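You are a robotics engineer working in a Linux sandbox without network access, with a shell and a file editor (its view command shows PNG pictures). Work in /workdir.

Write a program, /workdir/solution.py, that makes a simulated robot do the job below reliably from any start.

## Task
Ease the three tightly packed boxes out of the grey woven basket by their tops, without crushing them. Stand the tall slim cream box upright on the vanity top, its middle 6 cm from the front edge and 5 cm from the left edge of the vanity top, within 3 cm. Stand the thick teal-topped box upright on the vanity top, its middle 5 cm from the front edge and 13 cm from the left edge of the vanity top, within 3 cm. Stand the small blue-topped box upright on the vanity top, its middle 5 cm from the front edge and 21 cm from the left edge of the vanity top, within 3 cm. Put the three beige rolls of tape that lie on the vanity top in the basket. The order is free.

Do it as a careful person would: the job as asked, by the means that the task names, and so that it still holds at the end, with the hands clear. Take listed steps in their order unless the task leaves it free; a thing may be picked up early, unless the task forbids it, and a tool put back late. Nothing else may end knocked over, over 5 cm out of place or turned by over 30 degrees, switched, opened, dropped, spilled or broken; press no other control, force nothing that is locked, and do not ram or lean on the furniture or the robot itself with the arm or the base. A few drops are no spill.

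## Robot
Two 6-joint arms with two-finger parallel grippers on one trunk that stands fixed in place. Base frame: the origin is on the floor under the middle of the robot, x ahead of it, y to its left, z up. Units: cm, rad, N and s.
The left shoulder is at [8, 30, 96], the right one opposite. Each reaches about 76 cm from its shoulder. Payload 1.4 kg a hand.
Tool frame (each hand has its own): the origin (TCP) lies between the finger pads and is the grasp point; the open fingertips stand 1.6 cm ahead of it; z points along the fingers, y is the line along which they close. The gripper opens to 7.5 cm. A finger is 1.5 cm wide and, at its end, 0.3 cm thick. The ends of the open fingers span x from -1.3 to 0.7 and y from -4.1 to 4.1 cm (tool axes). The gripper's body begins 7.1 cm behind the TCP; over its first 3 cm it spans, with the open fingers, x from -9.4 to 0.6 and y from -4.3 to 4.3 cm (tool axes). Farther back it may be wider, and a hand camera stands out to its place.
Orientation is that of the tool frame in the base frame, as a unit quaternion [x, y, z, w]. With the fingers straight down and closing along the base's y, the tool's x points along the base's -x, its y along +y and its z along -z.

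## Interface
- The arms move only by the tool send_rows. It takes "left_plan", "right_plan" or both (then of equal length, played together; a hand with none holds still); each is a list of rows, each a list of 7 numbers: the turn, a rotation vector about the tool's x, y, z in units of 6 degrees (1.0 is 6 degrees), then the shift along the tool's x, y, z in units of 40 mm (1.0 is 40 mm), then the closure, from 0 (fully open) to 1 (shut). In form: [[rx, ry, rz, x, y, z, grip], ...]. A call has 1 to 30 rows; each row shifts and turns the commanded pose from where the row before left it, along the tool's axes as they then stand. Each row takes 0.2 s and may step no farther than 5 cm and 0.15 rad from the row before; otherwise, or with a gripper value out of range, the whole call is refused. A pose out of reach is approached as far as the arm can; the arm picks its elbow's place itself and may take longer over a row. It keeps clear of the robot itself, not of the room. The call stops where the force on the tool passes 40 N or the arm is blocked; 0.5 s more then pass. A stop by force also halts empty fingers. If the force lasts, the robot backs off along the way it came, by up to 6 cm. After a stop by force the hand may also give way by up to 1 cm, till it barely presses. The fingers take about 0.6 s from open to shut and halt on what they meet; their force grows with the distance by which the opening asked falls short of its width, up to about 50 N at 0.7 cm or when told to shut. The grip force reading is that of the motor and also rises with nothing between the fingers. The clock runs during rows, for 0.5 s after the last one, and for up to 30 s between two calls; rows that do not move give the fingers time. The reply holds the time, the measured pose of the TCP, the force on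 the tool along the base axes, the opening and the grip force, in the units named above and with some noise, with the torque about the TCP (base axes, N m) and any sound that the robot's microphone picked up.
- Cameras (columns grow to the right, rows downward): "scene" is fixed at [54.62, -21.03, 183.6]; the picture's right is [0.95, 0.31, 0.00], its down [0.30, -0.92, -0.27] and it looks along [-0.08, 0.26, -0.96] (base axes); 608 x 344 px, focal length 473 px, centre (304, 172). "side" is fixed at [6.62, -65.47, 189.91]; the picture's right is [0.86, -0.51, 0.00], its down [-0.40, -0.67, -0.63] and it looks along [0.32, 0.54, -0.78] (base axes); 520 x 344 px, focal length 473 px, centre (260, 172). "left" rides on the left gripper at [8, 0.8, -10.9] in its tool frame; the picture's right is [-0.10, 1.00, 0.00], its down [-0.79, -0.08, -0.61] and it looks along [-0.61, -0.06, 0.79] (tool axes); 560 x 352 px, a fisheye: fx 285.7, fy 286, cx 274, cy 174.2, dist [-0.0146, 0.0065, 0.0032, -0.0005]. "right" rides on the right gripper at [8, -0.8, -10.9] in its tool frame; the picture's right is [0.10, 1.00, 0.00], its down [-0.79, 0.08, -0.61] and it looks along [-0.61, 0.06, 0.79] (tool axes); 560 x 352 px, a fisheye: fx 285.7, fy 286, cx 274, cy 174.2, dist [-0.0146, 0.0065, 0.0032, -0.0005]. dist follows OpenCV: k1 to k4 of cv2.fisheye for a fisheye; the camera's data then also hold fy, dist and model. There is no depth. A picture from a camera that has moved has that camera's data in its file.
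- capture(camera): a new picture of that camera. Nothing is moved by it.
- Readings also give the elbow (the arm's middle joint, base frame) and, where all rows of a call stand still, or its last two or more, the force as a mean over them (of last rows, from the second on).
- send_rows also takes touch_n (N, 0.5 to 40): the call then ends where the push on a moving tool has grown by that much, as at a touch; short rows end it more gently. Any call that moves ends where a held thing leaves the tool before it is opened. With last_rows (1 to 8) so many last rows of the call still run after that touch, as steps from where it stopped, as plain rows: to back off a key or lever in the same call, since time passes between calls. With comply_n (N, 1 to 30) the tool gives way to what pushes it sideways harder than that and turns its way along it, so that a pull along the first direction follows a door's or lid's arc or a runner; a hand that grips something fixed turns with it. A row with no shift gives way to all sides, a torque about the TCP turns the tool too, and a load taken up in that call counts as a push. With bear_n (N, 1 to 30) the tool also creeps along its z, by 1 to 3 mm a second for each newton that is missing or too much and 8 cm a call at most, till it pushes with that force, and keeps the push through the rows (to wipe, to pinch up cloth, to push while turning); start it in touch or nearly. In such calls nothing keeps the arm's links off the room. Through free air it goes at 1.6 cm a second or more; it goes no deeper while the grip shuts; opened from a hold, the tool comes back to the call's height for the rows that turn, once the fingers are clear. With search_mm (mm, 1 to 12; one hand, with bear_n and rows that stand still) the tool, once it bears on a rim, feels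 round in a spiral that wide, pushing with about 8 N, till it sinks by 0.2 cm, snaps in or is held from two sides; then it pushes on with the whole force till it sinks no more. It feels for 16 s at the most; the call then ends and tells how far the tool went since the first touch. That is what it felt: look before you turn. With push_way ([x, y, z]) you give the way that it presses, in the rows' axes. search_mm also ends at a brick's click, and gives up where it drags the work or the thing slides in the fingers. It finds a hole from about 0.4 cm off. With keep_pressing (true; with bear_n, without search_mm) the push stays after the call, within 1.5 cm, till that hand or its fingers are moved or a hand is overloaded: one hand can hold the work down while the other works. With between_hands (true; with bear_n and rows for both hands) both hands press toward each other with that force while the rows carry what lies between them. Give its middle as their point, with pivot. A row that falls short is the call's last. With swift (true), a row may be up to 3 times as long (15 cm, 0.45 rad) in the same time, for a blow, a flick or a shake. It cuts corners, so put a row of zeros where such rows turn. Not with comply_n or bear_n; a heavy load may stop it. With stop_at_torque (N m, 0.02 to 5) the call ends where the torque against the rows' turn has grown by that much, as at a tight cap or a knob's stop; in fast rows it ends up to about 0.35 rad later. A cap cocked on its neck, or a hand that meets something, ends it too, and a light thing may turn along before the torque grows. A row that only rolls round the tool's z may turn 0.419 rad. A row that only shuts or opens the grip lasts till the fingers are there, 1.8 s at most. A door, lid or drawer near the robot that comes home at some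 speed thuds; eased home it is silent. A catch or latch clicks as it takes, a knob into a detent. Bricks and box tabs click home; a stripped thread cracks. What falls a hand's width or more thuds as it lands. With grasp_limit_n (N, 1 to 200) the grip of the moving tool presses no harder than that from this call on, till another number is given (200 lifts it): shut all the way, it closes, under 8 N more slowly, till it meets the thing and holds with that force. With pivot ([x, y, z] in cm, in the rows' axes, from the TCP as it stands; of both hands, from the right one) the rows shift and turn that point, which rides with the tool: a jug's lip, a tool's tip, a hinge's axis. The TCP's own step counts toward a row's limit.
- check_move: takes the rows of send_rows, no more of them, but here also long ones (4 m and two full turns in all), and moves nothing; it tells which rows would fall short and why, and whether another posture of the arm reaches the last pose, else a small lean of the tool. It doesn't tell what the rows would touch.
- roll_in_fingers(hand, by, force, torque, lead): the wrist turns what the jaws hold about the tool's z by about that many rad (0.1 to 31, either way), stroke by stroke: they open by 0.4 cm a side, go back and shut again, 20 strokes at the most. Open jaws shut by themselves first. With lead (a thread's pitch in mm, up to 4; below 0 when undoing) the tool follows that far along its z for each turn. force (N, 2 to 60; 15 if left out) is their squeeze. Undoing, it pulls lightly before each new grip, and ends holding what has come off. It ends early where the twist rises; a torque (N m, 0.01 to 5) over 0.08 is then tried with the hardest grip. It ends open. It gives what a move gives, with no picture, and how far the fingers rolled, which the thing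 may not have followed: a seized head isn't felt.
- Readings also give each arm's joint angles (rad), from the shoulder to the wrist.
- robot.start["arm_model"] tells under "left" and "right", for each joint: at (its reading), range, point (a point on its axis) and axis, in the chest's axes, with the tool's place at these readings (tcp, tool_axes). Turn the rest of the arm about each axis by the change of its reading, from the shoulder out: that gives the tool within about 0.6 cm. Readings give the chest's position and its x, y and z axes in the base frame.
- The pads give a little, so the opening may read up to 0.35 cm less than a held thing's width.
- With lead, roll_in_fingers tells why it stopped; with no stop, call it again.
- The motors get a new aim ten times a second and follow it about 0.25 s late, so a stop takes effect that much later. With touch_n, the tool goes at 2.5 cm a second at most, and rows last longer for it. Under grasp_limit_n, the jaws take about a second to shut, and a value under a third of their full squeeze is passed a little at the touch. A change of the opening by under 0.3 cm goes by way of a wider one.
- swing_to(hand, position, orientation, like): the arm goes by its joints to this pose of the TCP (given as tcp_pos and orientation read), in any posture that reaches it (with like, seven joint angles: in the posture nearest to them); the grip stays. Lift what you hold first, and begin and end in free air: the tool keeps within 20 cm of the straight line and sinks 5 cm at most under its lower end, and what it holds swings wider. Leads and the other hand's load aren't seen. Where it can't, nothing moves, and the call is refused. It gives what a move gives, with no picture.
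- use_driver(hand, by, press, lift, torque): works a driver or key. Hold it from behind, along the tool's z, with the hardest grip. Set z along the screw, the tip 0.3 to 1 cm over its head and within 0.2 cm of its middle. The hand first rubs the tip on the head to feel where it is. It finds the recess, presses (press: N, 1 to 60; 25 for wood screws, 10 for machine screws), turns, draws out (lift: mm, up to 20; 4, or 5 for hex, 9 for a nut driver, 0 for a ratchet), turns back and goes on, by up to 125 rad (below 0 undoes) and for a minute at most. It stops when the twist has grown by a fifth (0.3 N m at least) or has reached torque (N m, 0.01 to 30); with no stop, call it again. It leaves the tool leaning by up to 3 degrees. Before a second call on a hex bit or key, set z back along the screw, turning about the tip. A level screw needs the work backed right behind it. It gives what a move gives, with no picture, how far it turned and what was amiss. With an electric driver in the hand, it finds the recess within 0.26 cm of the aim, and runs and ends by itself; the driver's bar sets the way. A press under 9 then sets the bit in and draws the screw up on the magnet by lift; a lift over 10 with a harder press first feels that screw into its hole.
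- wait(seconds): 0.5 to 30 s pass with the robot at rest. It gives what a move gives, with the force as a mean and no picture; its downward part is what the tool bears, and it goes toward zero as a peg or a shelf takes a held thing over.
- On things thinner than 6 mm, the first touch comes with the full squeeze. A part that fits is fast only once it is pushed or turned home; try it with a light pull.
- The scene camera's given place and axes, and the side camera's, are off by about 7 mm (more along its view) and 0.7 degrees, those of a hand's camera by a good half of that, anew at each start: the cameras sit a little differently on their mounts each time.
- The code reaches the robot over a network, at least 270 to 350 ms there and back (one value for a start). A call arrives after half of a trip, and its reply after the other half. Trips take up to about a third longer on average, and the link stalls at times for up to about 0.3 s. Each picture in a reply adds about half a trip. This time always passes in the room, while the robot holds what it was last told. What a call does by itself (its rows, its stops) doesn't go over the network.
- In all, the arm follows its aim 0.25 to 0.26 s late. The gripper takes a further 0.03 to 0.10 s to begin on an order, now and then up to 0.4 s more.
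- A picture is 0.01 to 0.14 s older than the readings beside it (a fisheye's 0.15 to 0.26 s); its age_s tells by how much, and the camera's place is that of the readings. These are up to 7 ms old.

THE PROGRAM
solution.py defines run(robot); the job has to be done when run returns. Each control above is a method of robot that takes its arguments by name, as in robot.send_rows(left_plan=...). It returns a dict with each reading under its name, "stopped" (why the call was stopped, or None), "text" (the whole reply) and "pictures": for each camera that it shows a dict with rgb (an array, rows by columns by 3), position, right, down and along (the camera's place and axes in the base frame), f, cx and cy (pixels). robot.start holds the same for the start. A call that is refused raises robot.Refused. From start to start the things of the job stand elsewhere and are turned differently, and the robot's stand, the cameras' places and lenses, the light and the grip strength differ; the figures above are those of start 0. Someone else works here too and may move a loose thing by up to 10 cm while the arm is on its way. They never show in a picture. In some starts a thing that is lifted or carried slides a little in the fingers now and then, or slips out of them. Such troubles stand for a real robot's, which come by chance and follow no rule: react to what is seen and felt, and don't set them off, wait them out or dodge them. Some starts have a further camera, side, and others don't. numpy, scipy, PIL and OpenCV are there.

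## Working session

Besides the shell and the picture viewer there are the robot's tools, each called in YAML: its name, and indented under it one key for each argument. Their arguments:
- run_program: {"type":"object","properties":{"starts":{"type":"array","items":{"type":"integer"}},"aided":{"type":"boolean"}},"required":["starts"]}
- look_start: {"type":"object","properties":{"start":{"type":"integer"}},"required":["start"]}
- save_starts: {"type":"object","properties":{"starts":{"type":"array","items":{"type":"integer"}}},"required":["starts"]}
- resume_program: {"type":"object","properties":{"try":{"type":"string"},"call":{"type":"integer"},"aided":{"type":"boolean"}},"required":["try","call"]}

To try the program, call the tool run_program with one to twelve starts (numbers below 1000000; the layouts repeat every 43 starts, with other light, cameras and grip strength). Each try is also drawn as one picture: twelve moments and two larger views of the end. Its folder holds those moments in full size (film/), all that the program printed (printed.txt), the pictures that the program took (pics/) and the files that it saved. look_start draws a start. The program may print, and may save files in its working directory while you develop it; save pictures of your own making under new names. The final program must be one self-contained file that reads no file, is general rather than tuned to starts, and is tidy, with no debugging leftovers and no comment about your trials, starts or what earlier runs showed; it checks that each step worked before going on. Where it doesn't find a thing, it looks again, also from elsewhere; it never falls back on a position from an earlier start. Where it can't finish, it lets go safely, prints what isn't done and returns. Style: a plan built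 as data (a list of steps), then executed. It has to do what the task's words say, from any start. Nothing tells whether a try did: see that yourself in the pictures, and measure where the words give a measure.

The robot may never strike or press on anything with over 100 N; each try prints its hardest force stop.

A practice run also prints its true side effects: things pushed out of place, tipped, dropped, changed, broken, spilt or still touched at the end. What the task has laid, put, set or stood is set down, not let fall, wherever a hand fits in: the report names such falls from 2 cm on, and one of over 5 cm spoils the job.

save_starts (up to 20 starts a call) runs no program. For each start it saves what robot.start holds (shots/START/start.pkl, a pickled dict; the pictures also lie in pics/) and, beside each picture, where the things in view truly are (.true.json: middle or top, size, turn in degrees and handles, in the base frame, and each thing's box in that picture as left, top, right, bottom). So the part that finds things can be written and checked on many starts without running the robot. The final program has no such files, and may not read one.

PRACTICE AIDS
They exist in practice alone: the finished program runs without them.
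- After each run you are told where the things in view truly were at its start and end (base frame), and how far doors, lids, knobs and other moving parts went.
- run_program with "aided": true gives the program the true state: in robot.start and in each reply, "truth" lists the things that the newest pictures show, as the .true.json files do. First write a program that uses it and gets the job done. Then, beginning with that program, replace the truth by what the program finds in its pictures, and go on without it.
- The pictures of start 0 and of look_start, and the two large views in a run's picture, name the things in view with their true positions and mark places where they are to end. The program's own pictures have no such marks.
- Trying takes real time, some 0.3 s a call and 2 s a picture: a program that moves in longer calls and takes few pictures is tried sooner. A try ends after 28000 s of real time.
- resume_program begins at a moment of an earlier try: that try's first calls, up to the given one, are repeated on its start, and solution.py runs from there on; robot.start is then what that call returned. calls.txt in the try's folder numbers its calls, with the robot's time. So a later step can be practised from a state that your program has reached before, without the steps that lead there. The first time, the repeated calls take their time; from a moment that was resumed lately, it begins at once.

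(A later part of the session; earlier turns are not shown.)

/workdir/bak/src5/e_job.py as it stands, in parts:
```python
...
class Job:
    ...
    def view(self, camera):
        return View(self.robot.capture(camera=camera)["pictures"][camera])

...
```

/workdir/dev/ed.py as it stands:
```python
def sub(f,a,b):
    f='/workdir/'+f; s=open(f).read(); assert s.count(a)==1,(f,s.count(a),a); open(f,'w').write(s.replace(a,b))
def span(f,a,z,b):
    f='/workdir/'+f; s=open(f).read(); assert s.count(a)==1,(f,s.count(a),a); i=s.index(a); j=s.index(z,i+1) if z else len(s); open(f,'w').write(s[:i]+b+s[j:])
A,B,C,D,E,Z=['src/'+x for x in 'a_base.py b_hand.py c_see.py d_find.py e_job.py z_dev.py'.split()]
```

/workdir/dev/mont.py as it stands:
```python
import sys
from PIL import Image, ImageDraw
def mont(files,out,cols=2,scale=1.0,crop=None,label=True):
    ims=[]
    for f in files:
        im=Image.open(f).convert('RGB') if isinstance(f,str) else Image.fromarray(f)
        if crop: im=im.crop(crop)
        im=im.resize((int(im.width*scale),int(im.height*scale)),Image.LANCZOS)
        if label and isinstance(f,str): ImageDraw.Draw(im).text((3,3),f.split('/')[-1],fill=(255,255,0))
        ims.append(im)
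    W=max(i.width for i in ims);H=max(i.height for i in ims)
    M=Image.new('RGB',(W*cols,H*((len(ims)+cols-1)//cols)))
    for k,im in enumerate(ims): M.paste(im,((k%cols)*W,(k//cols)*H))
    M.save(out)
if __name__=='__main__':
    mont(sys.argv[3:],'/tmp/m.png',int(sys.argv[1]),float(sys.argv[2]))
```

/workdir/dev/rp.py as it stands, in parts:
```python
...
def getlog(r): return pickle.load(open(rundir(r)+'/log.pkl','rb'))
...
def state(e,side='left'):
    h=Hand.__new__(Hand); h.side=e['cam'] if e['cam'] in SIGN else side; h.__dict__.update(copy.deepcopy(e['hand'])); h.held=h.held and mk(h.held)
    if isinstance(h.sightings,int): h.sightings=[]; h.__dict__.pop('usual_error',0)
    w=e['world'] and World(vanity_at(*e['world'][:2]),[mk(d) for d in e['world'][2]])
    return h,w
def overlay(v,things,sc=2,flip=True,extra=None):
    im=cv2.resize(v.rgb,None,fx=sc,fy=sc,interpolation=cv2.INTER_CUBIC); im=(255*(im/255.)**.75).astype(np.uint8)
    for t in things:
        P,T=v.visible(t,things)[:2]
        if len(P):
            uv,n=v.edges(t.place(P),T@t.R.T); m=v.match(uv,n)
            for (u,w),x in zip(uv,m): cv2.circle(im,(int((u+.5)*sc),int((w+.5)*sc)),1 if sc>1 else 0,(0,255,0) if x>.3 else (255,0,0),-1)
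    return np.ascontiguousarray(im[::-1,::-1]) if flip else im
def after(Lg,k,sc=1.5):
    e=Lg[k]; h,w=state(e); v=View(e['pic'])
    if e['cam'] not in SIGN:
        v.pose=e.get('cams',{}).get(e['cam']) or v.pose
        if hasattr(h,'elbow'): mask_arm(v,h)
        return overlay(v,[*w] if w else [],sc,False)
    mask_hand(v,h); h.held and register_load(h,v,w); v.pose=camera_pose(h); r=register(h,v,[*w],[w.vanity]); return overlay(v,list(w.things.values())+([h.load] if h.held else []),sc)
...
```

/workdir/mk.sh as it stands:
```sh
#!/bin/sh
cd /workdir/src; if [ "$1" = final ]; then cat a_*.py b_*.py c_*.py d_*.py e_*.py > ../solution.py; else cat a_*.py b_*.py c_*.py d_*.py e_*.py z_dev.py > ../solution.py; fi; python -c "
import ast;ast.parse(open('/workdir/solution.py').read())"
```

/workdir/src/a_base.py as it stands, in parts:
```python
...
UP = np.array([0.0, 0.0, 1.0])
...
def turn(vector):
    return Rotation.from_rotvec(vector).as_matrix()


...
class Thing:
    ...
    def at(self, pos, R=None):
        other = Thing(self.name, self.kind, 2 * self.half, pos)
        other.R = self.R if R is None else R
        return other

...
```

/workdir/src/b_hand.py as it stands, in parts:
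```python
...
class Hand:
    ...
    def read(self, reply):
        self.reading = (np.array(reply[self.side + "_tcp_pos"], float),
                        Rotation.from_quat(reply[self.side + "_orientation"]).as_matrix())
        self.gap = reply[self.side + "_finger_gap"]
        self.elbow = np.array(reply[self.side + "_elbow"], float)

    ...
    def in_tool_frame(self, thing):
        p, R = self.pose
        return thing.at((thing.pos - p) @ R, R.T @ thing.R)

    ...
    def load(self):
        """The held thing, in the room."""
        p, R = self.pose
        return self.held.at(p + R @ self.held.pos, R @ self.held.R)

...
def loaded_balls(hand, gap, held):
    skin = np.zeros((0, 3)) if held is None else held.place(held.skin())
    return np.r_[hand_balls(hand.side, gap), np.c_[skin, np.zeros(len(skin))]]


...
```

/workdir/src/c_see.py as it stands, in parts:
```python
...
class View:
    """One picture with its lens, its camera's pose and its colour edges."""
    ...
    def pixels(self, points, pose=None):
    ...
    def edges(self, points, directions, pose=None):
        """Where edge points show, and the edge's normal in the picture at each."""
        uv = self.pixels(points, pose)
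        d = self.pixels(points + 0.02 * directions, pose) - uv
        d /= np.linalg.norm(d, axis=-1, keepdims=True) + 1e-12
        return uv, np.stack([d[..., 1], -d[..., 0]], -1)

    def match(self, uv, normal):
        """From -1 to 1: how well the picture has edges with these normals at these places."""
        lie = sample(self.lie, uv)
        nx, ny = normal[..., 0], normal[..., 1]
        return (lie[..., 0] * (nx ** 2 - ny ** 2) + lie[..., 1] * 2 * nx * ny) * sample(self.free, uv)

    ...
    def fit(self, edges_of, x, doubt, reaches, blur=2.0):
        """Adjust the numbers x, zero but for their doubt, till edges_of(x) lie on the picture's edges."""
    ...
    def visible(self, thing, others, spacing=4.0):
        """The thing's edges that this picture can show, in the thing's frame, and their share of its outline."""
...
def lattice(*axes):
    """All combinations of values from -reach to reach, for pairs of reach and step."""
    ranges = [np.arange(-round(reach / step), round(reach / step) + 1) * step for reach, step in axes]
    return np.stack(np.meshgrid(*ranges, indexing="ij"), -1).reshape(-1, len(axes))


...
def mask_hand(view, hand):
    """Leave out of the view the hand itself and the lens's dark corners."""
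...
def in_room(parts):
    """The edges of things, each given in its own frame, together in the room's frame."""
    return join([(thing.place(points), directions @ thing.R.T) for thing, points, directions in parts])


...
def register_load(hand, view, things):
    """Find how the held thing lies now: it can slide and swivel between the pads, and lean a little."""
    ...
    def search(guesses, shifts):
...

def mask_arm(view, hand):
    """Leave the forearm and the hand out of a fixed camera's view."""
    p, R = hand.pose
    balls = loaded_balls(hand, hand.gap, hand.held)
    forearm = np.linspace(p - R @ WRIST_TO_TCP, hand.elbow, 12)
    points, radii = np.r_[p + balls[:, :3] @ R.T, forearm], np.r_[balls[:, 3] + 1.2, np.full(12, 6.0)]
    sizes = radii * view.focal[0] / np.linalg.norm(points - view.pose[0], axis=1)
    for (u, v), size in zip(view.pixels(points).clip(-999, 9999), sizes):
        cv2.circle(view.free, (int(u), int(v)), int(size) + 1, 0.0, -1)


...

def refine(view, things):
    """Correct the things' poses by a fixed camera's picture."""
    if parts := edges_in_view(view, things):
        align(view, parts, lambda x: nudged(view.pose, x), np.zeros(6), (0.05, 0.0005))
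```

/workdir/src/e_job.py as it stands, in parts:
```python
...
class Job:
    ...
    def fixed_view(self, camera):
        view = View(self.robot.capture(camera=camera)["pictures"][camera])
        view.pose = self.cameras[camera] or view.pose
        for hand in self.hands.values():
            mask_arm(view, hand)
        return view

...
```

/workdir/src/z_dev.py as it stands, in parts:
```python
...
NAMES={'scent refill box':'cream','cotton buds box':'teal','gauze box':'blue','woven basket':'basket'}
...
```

View /tmp/m.png

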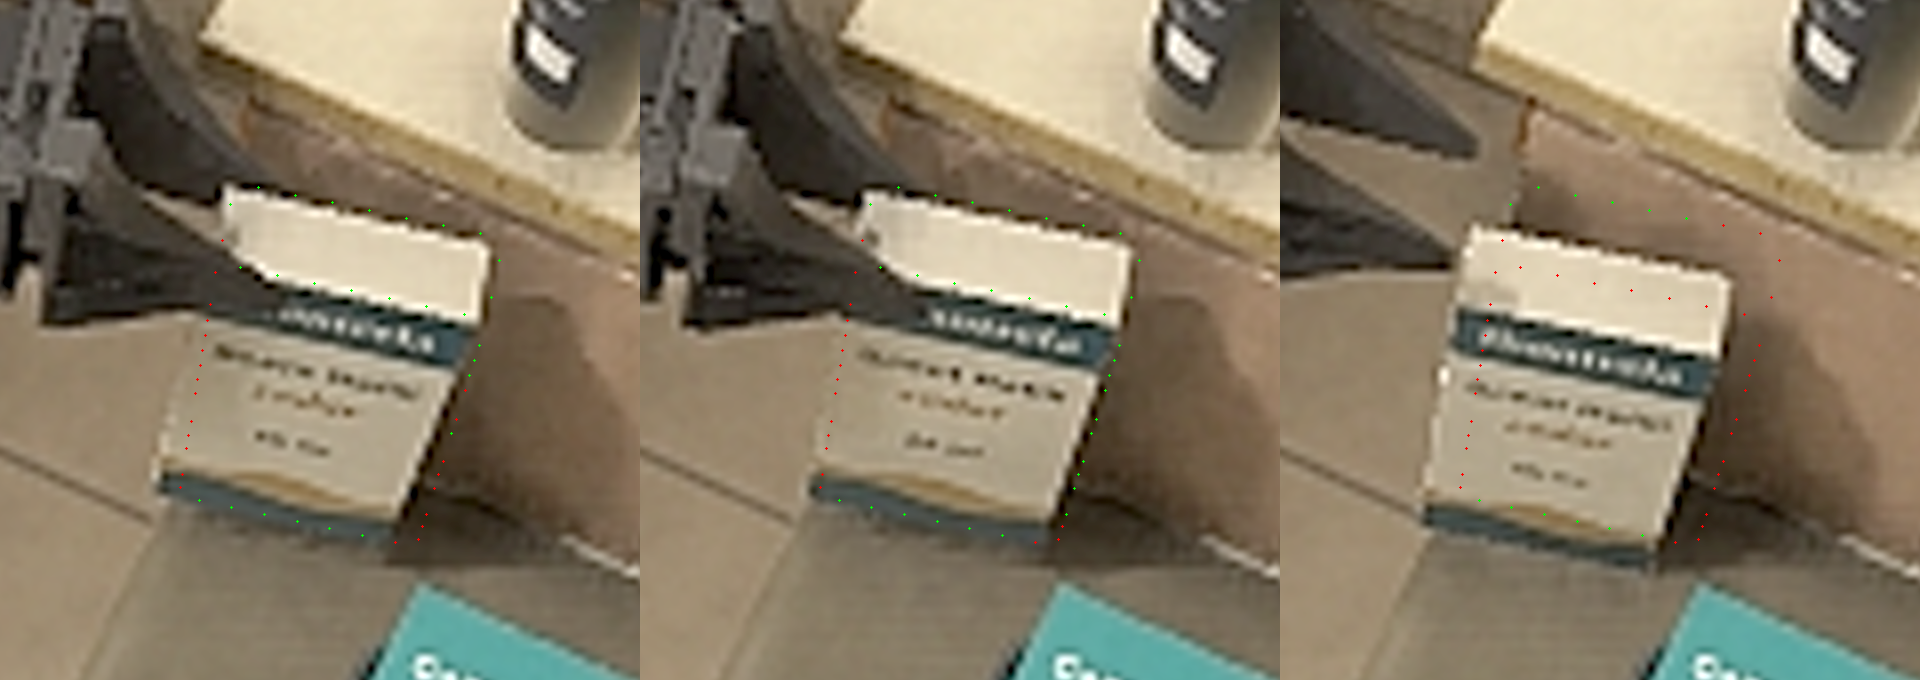

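```bash
cd /workdir && cat > /tmp/t72.py <<'E'
import sys; sys.path[:0]=['/workdir','/workdir/dev']
from rp import *
import re
cases=[]
for d in sorted(glob.glob('runs/03[0-8]_*')+glob.glob('runs/02[89]_*')):
    try: Lg=pickle.load(open(d+'/log.pkl','rb')); txt=open(d+'/log.txt').read()
    except Exception: continue
    m=re.search(r'survey shift \[(.*?)\]',txt)
    if not m: continue
    sh=np.array(m[1].split(),float)
    for k,e in enumerate(Lg):
        hd=e['hand']['held']
        if e['cam'] in ('scene','side') and hd and hd['kind']=='box' and e['truth'] and e.get('cams',{}).get(e['cam']) is not None and 'elbow' in e['hand']:
            t=[x for x in e['truth'] if S.NAMES.get(x['name'])==hd['name']]
            if t: cases.append((d[5:],k,e,t[0],sh))
pickle.dump(cases,open('/tmp/hang.pkl','wb')); print(len(cases)); print(cases[0][3])
E
python /tmp/t72.py
```

```text
103
{'name': 'scent refill box', 'centre': [61.7, 15.7, 97.3], 'size': [8.8, 3.0, 18.2], 'yaw': 14.0, 'tilt': 7, 'foot_top_z': [87.7, 106.9]}
```

```bash
cd /workdir && cat > /tmp/e13.py <<'E'
import sys; sys.path.insert(0,'/workdir/dev')
from ed import *
# --- the fixed cameras tell how a held box hangs
sub(C,'''def mask_arm(view, hand):
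    """Leave the forearm and the hand out of a fixed camera's view."""
    p, R = hand.pose
    balls = loaded_balls(hand, hand.gap, hand.held)
''','''def mask_arm(view, hand, held):
    """Leave the forearm, the hand and that held thing out of a fixed camera's view."""
    p, R = hand.pose
    balls = loaded_balls(hand, hand.gap, held)
''')
sub(C,'''def refine(view, things):''','''def register_swing(hand, view, things):
    """Find how a held box has swung about the pads. The hand's own camera sees only its narrow side."""
    load, (p, R) = hand.load, hand.pose
    points, directions, _ = view.visible(load, things, 3.0)
    if len(points) < 30:
        return

    def moved(x):
        """The box shifted along the top, swivelled and leant."""
        spin = turn(x[2] * R[:, 1] + x[3] * np.cross(R[:, 1], UP))
        return load.at(p + spin @ (load.pos - p) + [x[0], x[1], 0], spin @ load.R)

    def edges_of(x):
        return view.edges(*in_room([(moved(x), points, directions)]))

    guesses = lattice((0.6, 0.2), (0.6, 0.2), (0.2, 0.0125), (0, 1))
    scores = [view.match(*edges_of(x)).mean() - np.abs(x) @ [0.1, 0.1, 0.5, 0] for x in guesses]
    x, _ = view.fit(edges_of, guesses[np.argmax(scores)], [0.3, 0.3, 0.06, 0.015], (2.5, 2, 1.5, 1.5))
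    if view.match(*edges_of(x)).mean() > 0.4:
        hand.held = hand.in_tool_frame(moved(x))


def refine(view, things):''')
E
python /tmp/e13.py; sed -i 's/mask_arm(v,h)/mask_arm(v,h,h.held)/' dev/rp.py; sed -i 's/mask_arm(view, hand)$/mask_arm(view, hand, hand.held)/' src/e_job.py; ./mk.sh
cat > /tmp/t73.py <<'E'
import sys; sys.path[:0]=['/workdir','/workdir/dev']
from rp import *
cases=pickle.load(open('/tmp/hang.pkl','rb')); res=[]
for r,k,e,t,sh in cases:
    h,w=state(e); v=View(e['pic']); v.pose=e['cams'][e['cam']]; mask_arm(v,h,None)
    def q(): L=h.load; return (L.pos-sh-t['centre'])[:2],np.degrees(np.arccos(L.R[2,2])),np.degrees(np.arctan2(L.R[0,2],L.R[2,2]))
    a=q(); n=len(v.visible(h.load,w,3.0)[0]); t0=time.process_time(); hd=h.held; register_swing(h,v,[*w]); b=q()
    res.append([*a[0],a[1]-t['tilt'],*b[0],b[1]-t['tilt']])
    if t['tilt']>=3 or abs(b[1]-t['tilt'])>1.5 or hd is h.held: print(r,k,e['cam'],h.held.name,'n',n,'true',t['tilt'],'before',a[0],'%.1f %.1f'%a[1:],'after',b[0],'%.1f %.1f'%b[1:],'SAME' if hd is h.held else '','%.1fs'%(time.process_time()-t0))
print(np.sqrt((np.array(res)**2).mean(0)),np.abs(res).max(0))
E
python /tmp/t73.py
```

```text
028_start101 14 scene cream n 70 true 7 before [-0.15 -0.03] 3.5 3.5 after [-0.25  0.01] 4.6 4.5  0.2s
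028_start101 42 scene blue n 25 true 3 before [0.01 0.05] 3.1 3.1 after [0.01 0.05] 3.1 3.1 SAME 0.0s
028_start104 45 scene blue n 26 true 2 before [ 0.24 -0.03] 0.7 -0.4 after [ 0.24 -0.03] 0.7 -0.4 SAME 0.0s
028_start108 25 scene cream n 52 true 4 before [-0.7  -0.45] 2.1 2.0 after [-0.38 -0.37] 0.3 -0.3  0.2s
028_start108 55 scene blue n 21 true 7 before [ 0.23 -0.52] 0.2 0.2 after [ 0.23 -0.52] 0.2 0.2 SAME 0.0s
028_start110 15 scene cream n 43 true 3 before [-0.2  -0.14] 2.1 2.1 after [-0.1  -0.23] 1.3 1.2  0.1s
028_start110 30 scene teal n 23 true 2 before [-0.23  0.04] 0.2 -0.0 after [-0.23  0.04] 0.2 -0.0 SAME 0.0s
028_start110 45 scene blue n 15 true 4 before [0.51 0.05] 0.2 0.1 after [0.51 0.05] 0.2 0.1 SAME 0.0s
028_start121 14 scene cream n 9 true 1 before [-0.11 -0.13] 0.4 0.4 after [-0.11 -0.13] 0.4 0.4 SAME 0.0s
028_start121 28 scene teal n 17 true 1 before [-0.06 -0.28] 1.3 1.3 after [-0.06 -0.28] 1.3 1.3 SAME 0.0s
028_start121 42 scene blue n 2 true 4 before [ 0.11 -0.2 ] 0.5 0.5 after [ 0.11 -0.2 ] 0.5 0.5 SAME 0.0s
028_start97 43 scene blue n 42 true 2 before [-0.01 -0.03] 0.1 -0.1 after [-0.11  0.04] 0.3 -0.2  0.1s
029_start125 46 scene teal n 35 true 3 before [ 0.08 -0.04] 0.8 0.7 after [ 0.08 -0.01] 2.1 2.1  0.1s
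029_start125 60 scene blue n 8 true 1 before [0.07 0.15] 0.7 0.2 after [0.07 0.15] 0.7 0.2 SAME 0.0s
030_start135 43 scene blue n 24 true 1 before [0.19 0.22] 0.1 0.1 after [0.19 0.22] 0.1 0.1 SAME 0.0s
030_start140 14 scene cream n 60 true 3 before [-0.13 -0.23] 1.1 -0.9 after [-0.14 -0.38] 1.6 -1.4  0.2s
030_start140 42 scene blue n 13 true 1 before [ 0.03 -0.3 ] 0.2 -0.0 after [ 0.03 -0.3 ] 0.2 -0.0 SAME 0.0s
030_start141 16 scene cream n 13 true 1 before [-0.64 -0.17] 0.2 0.1 after [-0.64 -0.17] 0.2 0.1 SAME 0.0s
030_start141 30 scene teal n 16 true 2 before [ 0.04 -0.05] 0.8 0.2 after [ 0.04 -0.05] 0.8 0.2 SAME 0.0s
030_start141 44 scene blue n 9 true 0 before [ 0.37 -0.2 ] 0.5 0.5 after [ 0.37 -0.2 ] 0.5 0.5 SAME 0.0s
030_start146 67 scene blue n 27 true 1 before [ 0.15 -0.09] 0.3 -0.2 after [ 0.15 -0.09] 0.3 -0.2 SAME 0.0s
030_start147 55 scene blue n 28 true 3 before [ 0.13 -0.15] 0.9 -0.1 after [ 0.13 -0.15] 0.9 -0.1 SAME 0.0s
030_start153 16 scene cream n 39 true 3 before [-0.53 -0.31] 0.8 -0.7 after [-0.32 -0.19] 2.2 -2.1  0.1s
030_start153 45 scene blue n 10 true 4 before [ 0.54 -0.04] 1.3 -1.2 after [ 0.54 -0.04] 1.3 -1.2 SAME 0.0s
030_start157 16 scene cream n 48 true 8 before [-0.48  0.05] 0.7 0.3 after [-0.48  0.05] 0.7 0.3 SAME 0.1s
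030_start157 52 scene blue n 12 true 6 before [-0.24  0.18] 1.0 -1.0 after [-0.24  0.18] 1.0 -1.0 SAME 0.0s
030_start159 15 scene cream n 25 true 2 before [-0.09 -0.07] 0.9 0.6 after [-0.09 -0.07] 0.9 0.6 SAME 0.0s
030_start159 29 scene teal n 22 true 1 before [-0.04 -0.27] 0.4 0.4 after [-0.04 -0.27] 0.4 0.4 SAME 0.0s
030_start159 43 scene blue n 7 true 4 before [ 0.35 -0.31] 0.6 -0.6 after [ 0.35 -0.31] 0.6 -0.6 SAME 0.0s
030_start164 42 scene blue n 14 true 0 before [ 0.02 -0.05] 0.3 -0.2 after [ 0.02 -0.05] 0.3 -0.2 SAME 0.0s
030_start168 48 scene cream n 25 true 3 before [0.53 0.16] 1.3 0.1 after [0.53 0.16] 1.3 0.1 SAME 0.0s
030_start168 62 scene teal n 26 true 1 before [0.28 0.23] 2.4 -2.3 after [0.28 0.23] 2.4 -2.3 SAME 0.0s
030_start168 76 scene blue n 0 true 8 before [ 1.08 -0.  ] 0.5 -0.2 after [ 1.08 -0.  ] 0.5 -0.2 SAME 0.0s
030_start170 15 scene cream n 17 true 5 before [-0.63 -0.06] 1.9 -1.9 after [-0.63 -0.06] 1.9 -1.9 SAME 0.0s
030_start170 29 scene teal n 19 true 2 before [-0.35 -0.34] 2.7 -2.7 after [-0.35 -0.34] 2.7 -2.7 SAME 0.0s
030_start170 44 scene blue n 6 true 3 before [ 0.07 -0.26] 0.4 0.3 after [ 0.07 -0.26] 0.4 0.3 SAME 0.0s
030_start171 14 scene cream n 16 true 1 before [ 0.29 -0.33] 0.6 0.1 after [ 0.29 -0.33] 0.6 0.1 SAME 0.0s
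030_start171 28 scene teal n 26 true 1 before [ 0.11 -0.16] 0.4 -0.3 after [ 0.11 -0.16] 0.4 -0.3 SAME 0.0s
030_start171 42 scene blue n 9 true 2 before [ 0.36 -0.18] 0.2 -0.2 after [ 0.36 -0.18] 0.2 -0.2 SAME 0.0s
033_start168 14 scene cream n 22 true 1 before [0.57 0.3 ] 0.9 0.6 after [0.57 0.3 ] 0.9 0.6 SAME 0.0s
033_start168 28 scene teal n 27 true 1 before [0.22 0.32] 0.3 -0.2 after [0.22 0.32] 0.3 -0.2 SAME 0.0s
033_start168 42 scene blue n 3 true 1 before [0.29 0.11] 0.8 0.3 after [0.29 0.11] 0.8 0.3 SAME 0.0s
033_start178 42 scene blue n 13 true 0 before [ 0.2  -0.23] 0.6 0.6 after [ 0.2  -0.23] 0.6 0.6 SAME 0.0s
033_start184 44 scene blue n 15 true 0 before [ 0.34 -0.2 ] 0.8 0.4 after [ 0.34 -0.2 ] 0.8 0.4 SAME 0.0s
033_start190 45 scene blue n 27 true 0 before [ 0.34 -0.23] 0.5 0.3 after [ 0.34 -0.23] 0.5 0.3 SAME 0.0s
033_start196 16 scene cream n 22 true 2 before [-0.07 -0.32] 1.6 -1.2 after [-0.07 -0.32] 1.6 -1.2 SAME 0.0s
033_start196 31 scene teal n 23 true 0 before [0.06 0.03] 0.4 -0.2 after [0.06 0.03] 0.4 -0.2 SAME 0.0s
033_start196 46 scene blue n 8 true 1 before [0.35 0.01] 0.5 -0.3 after [0.35 0.01] 0.5 -0.3 SAME 0.0s
033_start202 29 scene teal n 31 true 3 before [-0.15 -0.03] 1.3 1.0 after [-0.04 -0.06] 2.0 1.8  0.1s
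033_start202 43 scene blue n 8 true 1 before [ 0.15 -0.17] 0.8 0.7 after [ 0.15 -0.17] 0.8 0.7 SAME 0.0s
033_start207 42 scene blue n 4 true 0 before [ 0.23 -0.16] 0.5 0.4 after [ 0.23 -0.16] 0.5 0.4 SAME 0.0s
035_start168 15 scene cream n 22 true 1 before [0.4  0.25] 0.8 0.6 after [0.4  0.25] 0.8 0.6 SAME 0.0s
035_start168 51 scene teal n 26 true 1 before [-0.01  0.11] 0.9 0.3 after [-0.01  0.11] 0.9 0.3 SAME 0.0s
036_start168 14 scene cream n 22 true 1 before [0.27 0.25] 0.6 0.2 after [0.27 0.25] 0.6 0.2 SAME 0.0s
036_start168 51 scene teal n 25 true 1 before [0.36 0.03] 1.1 0.4 after [0.36 0.03] 1.1 0.4 SAME 0.0s
036_start168 74 scene blue n 0 true 1 before [0.25 0.04] 0.7 -0.5 after [0.25 0.04] 0.7 -0.5 SAME 0.0s
036_start190 30 scene teal n 56 true 4 before [ 0.13 -0.18] 1.3 1.0 after [ 0.12 -0.06] 2.9 2.7  0.2s
036_start190 75 scene blue n 28 true 0 before [ 0.25 -0.15] 0.3 0.1 after [ 0.25 -0.15] 0.3 0.1 SAME 0.0s
038_start1001 15 scene cream n 54 true 0 before [0.38 0.32] 0.3 0.2 after [0.06 0.07] 1.7 1.7  0.2s
038_start1002 14 scene cream n 18 true 1 before [0.1  0.11] 0.2 0.0 after [0.1  0.11] 0.2 0.0 SAME 0.0s
038_start1002 28 scene teal n 26 true 1 before [0.03 0.13] 1.0 0.3 after [0.03 0.13] 1.0 0.3 SAME 0.0s
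038_start1002 42 scene blue n 4 true 0 before [0.3  0.08] 0.4 -0.2 after [0.3  0.08] 0.4 -0.2 SAME 0.0s
038_start1004 96 scene teal n 23 true 1 before [0.28 0.23] 0.9 0.7 after [0.28 0.23] 0.9 0.7 SAME 0.0s
038_start1004 181 scene blue n 2 true 0 before [0.37 0.14] 0.2 0.0 after [0.37 0.14] 0.2 0.0 SAME 0.0s
[0.28 0.2  1.82 0.26 0.2  1.76] [1.08 0.52 7.48 1.08 0.52 7.48]
```

```bash
cd /workdir && cat > /tmp/t74.py <<'E'
import sys; sys.path[:0]=['/workdir','/workdir/dev']
from rp import *
cases=pickle.load(open('/tmp/hang.pkl','rb')); ims=[]
for r,k,e,t,sh in cases:
    if (r,k) in (('030_start157',16),('028_start101',14),('030_start170',15),('030_start168',48)):
        h,w=state(e); v=View(e['pic']); v.pose=e['cams'][e['cam']]; mask_arm(v,h,None)
        u,w_=(v.pixels(h.load.pos)*4).astype(int); im=overlay(v,[h.load],4,False); im=np.pad(im,((300,300),(300,300),(0,0))); ims.append(im[w_+100:w_+500,u+100:u+500]); print(r,t)
        Lg=getlog(r); e2=Lg[k-1]; h,w=state(e2); v=View(e2['pic']); mask_hand(v,h)
        for i in range(3): register_load(h,v,w); L=h.load; print('   hand',np.degrees(L.R[:2,2]))
        v.pose=h.mount; ims.append(overlay(v,[h.held],1.2)[:400,150:550])
mont(ims,'/tmp/m.png',4)
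E
python /tmp/t74.py
```

```text
028_start101 {'name': 'scent refill box', 'centre': [61.7, 15.7, 97.3], 'size': [8.8, 3.0, 18.2], 'yaw': 14.0, 'tilt': 7, 'foot_top_z': [87.7, 106.9]}
   hand [ 0.39 -0.14]
   hand [ 0.41 -0.09]
   hand [ 0.43 -0.04]
030_start157 {'name': 'scent refill box', 'centre': [57.1, 15.8, 97.1], 'size': [8.8, 3.0, 18.2], 'yaw': 14.0, 'tilt': 8, 'foot_top_z': [87.5, 106.8]}
   hand [ 0.3  -0.07]
   hand [ 0.3  -0.08]
   hand [ 0.3  -0.09]
030_start168 {'name': 'scent refill box', 'centre': [56.4, 25.7, 96.6], 'size': [8.8, 3.0, 18.2], 'yaw': 14.0, 'tilt': 3, 'foot_top_z': [87.4, 105.9]}
   hand [ 0.8  -0.25]
   hand [ 0.79 -0.38]
   hand [ 0.78 -0.47]
030_start170 {'name': 'scent refill box', 'centre': [57.7, 15.2, 96.6], 'size': [8.8, 3.0, 18.2], 'yaw': 9.0, 'tilt': 5, 'foot_top_z': [87.1, 106.0]}
   hand [ 0.52 -0.47]
   hand [ 0.51 -0.48]
   hand [ 0.49 -0.49]
```

View /tmp/m.png

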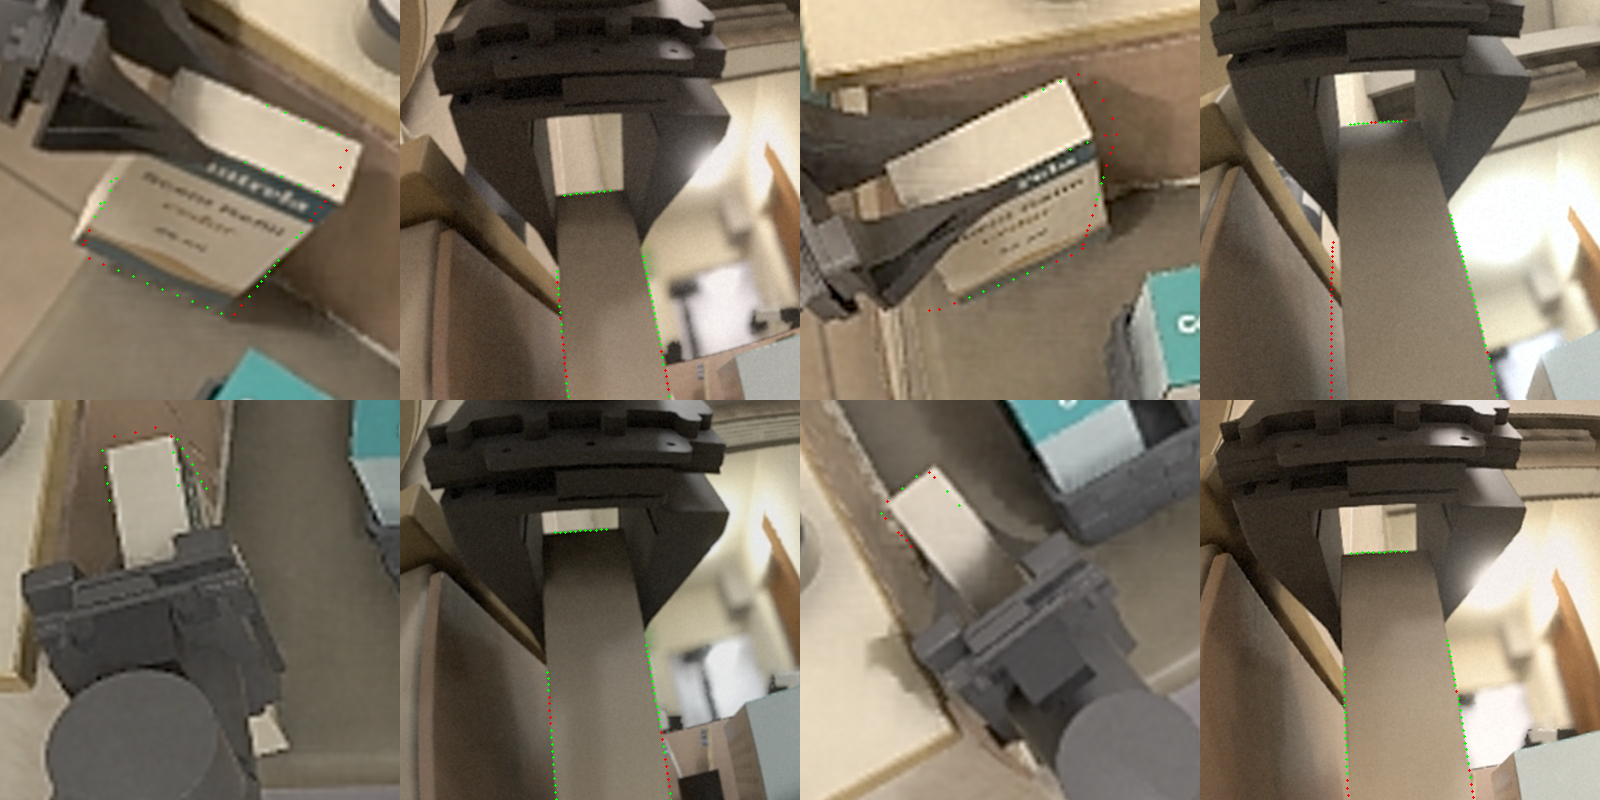

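```bash
cd /workdir && cp bak/src7/*.py src/ && sed -i 's/mask_arm(v,h,h.held)/mask_arm(v,h)/' dev/rp.py && ./mk.sh && python - <<'E'
import pickle,numpy as np,glob,itertools,collections
np.set_printoptions(precision=2,suppress=True,linewidth=200)
cnt=collections.Counter()
for d in sorted(glob.glob('runs/03[0368]_*')):
    try: M=pickle.load(open(d+'/moves.pkl','rb'))
    except Exception: continue
    seqs=[]
    for i,m in enumerate(M):
        if m['k']=={'speed':1.0} and seqs and seqs[-1][-1][0]==i-1 and np.abs(seqs[-1][-1][1]['goal']-m['goal']).max()<1e-7: seqs[-1].append((i,m))
        elif m['k']=={'speed':1.0}: seqs.append([(i,m)])
    for s in seqs:
        cnt[len(s)]+=1
        L=np.array([m['left'] for _,m in s])
        if len(s)>=4 and np.linalg.norm(L[-1])>0.2: print(d[5:],s[0][0],s[0][1]['side'][0],s[0][1]['held'],*L)
print(cnt)
E
```

```text
030_start135 39 l None [ 0.05 -0.08 -0.23] [ 0.02  0.13 -0.42] [-0.01 -0.13  0.07] [0.09 0.19 0.01]
030_start135 65 r roll 2 [-0.34  0.   -1.02] [ 0.   -0.03  1.14] [-0.02  0.13  0.53] [ 0.09 -0.07  0.38] [-0.06  0.1   0.31]
030_start141 7 l None [ 0.03  0.01 -0.12] [ 0.01  0.18 -0.12] [-0.07  0.03 -0.21] [0.08 0.02 0.2 ]
030_start146 76 l None [-0.08 -0.15 -0.06] [-0.02  0.3  -0.26] [ 0.09 -0.26  0.38] [-0.17  0.15 -0.43]
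030_start146 105 r None [0.08 0.03 0.11] [0.07 0.09 0.17] [-0.13 -0.09 -0.16] [0.07 0.08 0.21]
030_start146 111 r roll 2 [0.2  0.1  1.23] [-0.15 -0.11 -1.2 ] [-0.06 -0.04  0.7 ] [0.02 0.05 0.29] [ 0.04 -0.11 -0.32]
030_start153 8 l None [0.08 0.15 0.06] [-0.11 -0.12 -0.16] [ 0.07  0.15 -0.04] [-0.1  -0.19  0.  ]
030_start153 68 r None [ 0.16  0.11 -0.09] [ 0.01 -0.13 -0.1 ] [-0.01 -0.    0.14] [-0.13 -0.05 -0.2 ]
030_start153 85 r roll 3 [-0.26 -0.01 -0.62] [ 0.1  -0.05  0.23] [-0.07  0.12 -1.05] [0.34 0.02 0.66] [-0.31 -0.06 -0.14]
030_start157 81 r roll 3 [-0.06 -0.06 -0.4 ] [-0.13  0.2   0.48] [-0.02 -0.09 -0.74] [-0.12  0.15  0.69] [ 0.11 -0.16 -1.72]
030_start157 94 r roll 1 [-0.08 -0.11 -1.25] [ 0.04 -0.08  0.6 ] [-0.05  0.19 -0.37] [-0.03 -0.15  0.72] [-0.09  0.3   0.07]
030_start159 57 l None [ 0.11 -0.02  0.08] [-0.26 -0.01 -0.12] [ 0.35 -0.    0.16] [-0.04 -0.16  0.11]
030_start159 87 l roll 1 [ 0.11 -0.08  1.07] [-0.17  0.14 -1.29] [ 0.16 -0.1   1.33] [ 0.06  0.07 -0.38] [ 0.03 -0.03  0.82]
030_start164 38 l None [-0.13 -0.05 -0.25] [ 0.03  0.14 -0.21] [-0.09 -0.09  0.06] [ 0.14 -0.04  0.17]
030_start168 20 l None [ 0.   -0.13  0.05] [ 0.    0.04 -0.15] [-0.09 -0.06 -0.26] [0.18 0.06 0.36]
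030_start168 59 l None [ 0.19 -0.22  0.34] [ 0.12  0.2  -0.08] [-0.   -0.15 -0.09] [ 0.05  0.22 -0.02]
030_start171 62 r roll 2 [-0.1  -0.11  0.38] [-0.05  0.05  0.47] [ 0.11 -0.16  0.47] [-0.04  0.13  0.18] [ 0.08 -0.17 -1.27]
033_start168 5 l None [ 0.05 -0.08  0.08] [-0.05  0.11 -0.28] [-0.04 -0.09 -0.21] [ 0.04  0.21 -0.14]
033_start168 59 l None [-0.03 -0.1  -0.23] [ 0.02  0.12 -0.19] [ 0.01 -0.19  0.2 ] [ 0.2  -0.03  0.22]
033_start168 89 l roll 2 [ 0.    0.17 -0.98] [ 0.3  -0.22  1.52] [-0.07  0.15 -0.7 ] [-0.14 -0.05 -0.4 ] [-0.04  0.15 -0.37]
033_start178 69 l None [-0.24  0.01 -0.29] [ 0.17  0.13 -0.09] [-0.2   0.01  0.1 ] [ 0.1   0.13 -0.33]
033_start178 84 l None [-0.09 -0.12 -0.17] [-0.05  0.12 -0.15] [-0.01 -0.21  0.32] [ 0.01  0.16 -0.14]
033_start184 62 l None [-0.02 -0.15 -0.18] [ 0.14  0.14 -0.08] [-0.06 -0.22 -0.07] [-0.02  0.28 -0.19]
033_start184 77 l None [-0.04  0.2  -0.49] [0.06 0.08 0.33] [ 0.08 -0.16  0.17] [0.06 0.23 0.04]
033_start184 90 l None [ 0.  -0.1 -0.2] [ 0.1   0.04 -0.1 ] [-0.08 -0.08 -0.05] [0.09 0.18 0.02]
033_start190 66 l None [-0.15  0.14 -0.1 ] [-0.02 -0.19  0.2 ] [-0.1   0.26 -0.78] [-0.01 -0.22  0.27]
033_start190 70 l None [-0.04  0.15 -0.55] [ 0.06 -0.05  0.1 ] [ 0.05 -0.01  0.29] [ 0.15 -0.02  0.54]
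033_start190 74 l None [0.13 0.03 0.04] [-0.66  0.17 -1.68] [0.22 0.03 0.56] [ 0.09 -0.07 -0.21]
033_start190 100 l roll 1 [-0.08  0.11 -0.44] [ 0.1  -0.16  1.15] [ 0.   0.  -0.7] [-0.06  0.04 -0.58] [-0.16 -0.1  -0.37]
033_start196 6 l None [ 0.01 -0.07 -0.16] [ 0.09  0.04 -0.19] [-0.08 -0.13  0.06] [0.12 0.12 0.17]
033_start196 72 r roll 2 [0.12 0.11 0.35] [-0.1  -0.25 -1.51] [-0.12  0.03  0.74] [ 0.02 -0.12 -0.67] [-0.07  0.14  0.3 ]
033_start196 95 r roll 1 [-0.07 -0.15 -0.4 ] [-0.06  0.2   0.4 ] [ 0.09 -0.25 -0.83] [-0.06  0.09  0.58] [ 0.06 -0.19 -0.34]
033_start202 75 l roll 2 [-0.13  0.14 -0.49] [ 0.03 -0.15  0.87] [-0.    0.11 -0.48] [ 0.05 -0.13  0.7 ] [ 0.23  0.07 -0.06]
033_start207 66 r roll 2 [0.04 0.08 0.38] [-0.01  0.03 -0.41] [ 0.01 -0.07  0.62] [0.03 0.1  0.48] [0.05 0.   0.32]
033_start207 78 r None [-0.11  0.01  0.07] [0.22 0.01 0.21] [-0.12  0.   -0.08] [-0.01 -0.08 -0.29]
036_start168 106 l None [-0.17  0.01 -0.33] [0.09 0.13 0.08] [-0.05 -0.1   0.04] [0.19 0.05 0.19]
036_start190 7 l None [ 0.11 -0.04  0.22] [0.1  0.05 0.23] [0.07 0.01 0.1 ] [ 0.03  0.17 -0.15]
038_start1002 73 l None [ 0.12  0.07 -0.3 ] [ 0.13  0.08 -0.27] [ 0.13  0.08 -0.28] [ 0.12  0.06 -0.27]
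038_start1002 77 l None [ 0.16  0.04 -0.37] [ 0.15  0.06 -0.35] [ 0.15  0.06 -0.35] [ 0.14  0.06 -0.32]
038_start1002 81 l None [ 0.18  0.05 -0.37] [ 0.15  0.06 -0.38] [ 0.16  0.05 -0.39] [ 0.14  0.02 -0.38]
038_start1002 85 l None [ 0.16  0.09 -0.38] [ 0.16  0.05 -0.35] [ 0.17  0.1  -0.35] [ 0.17  0.11 -0.38]
Counter({1: 597, 2: 73, 4: 65, 3: 42, 5: 18})
```

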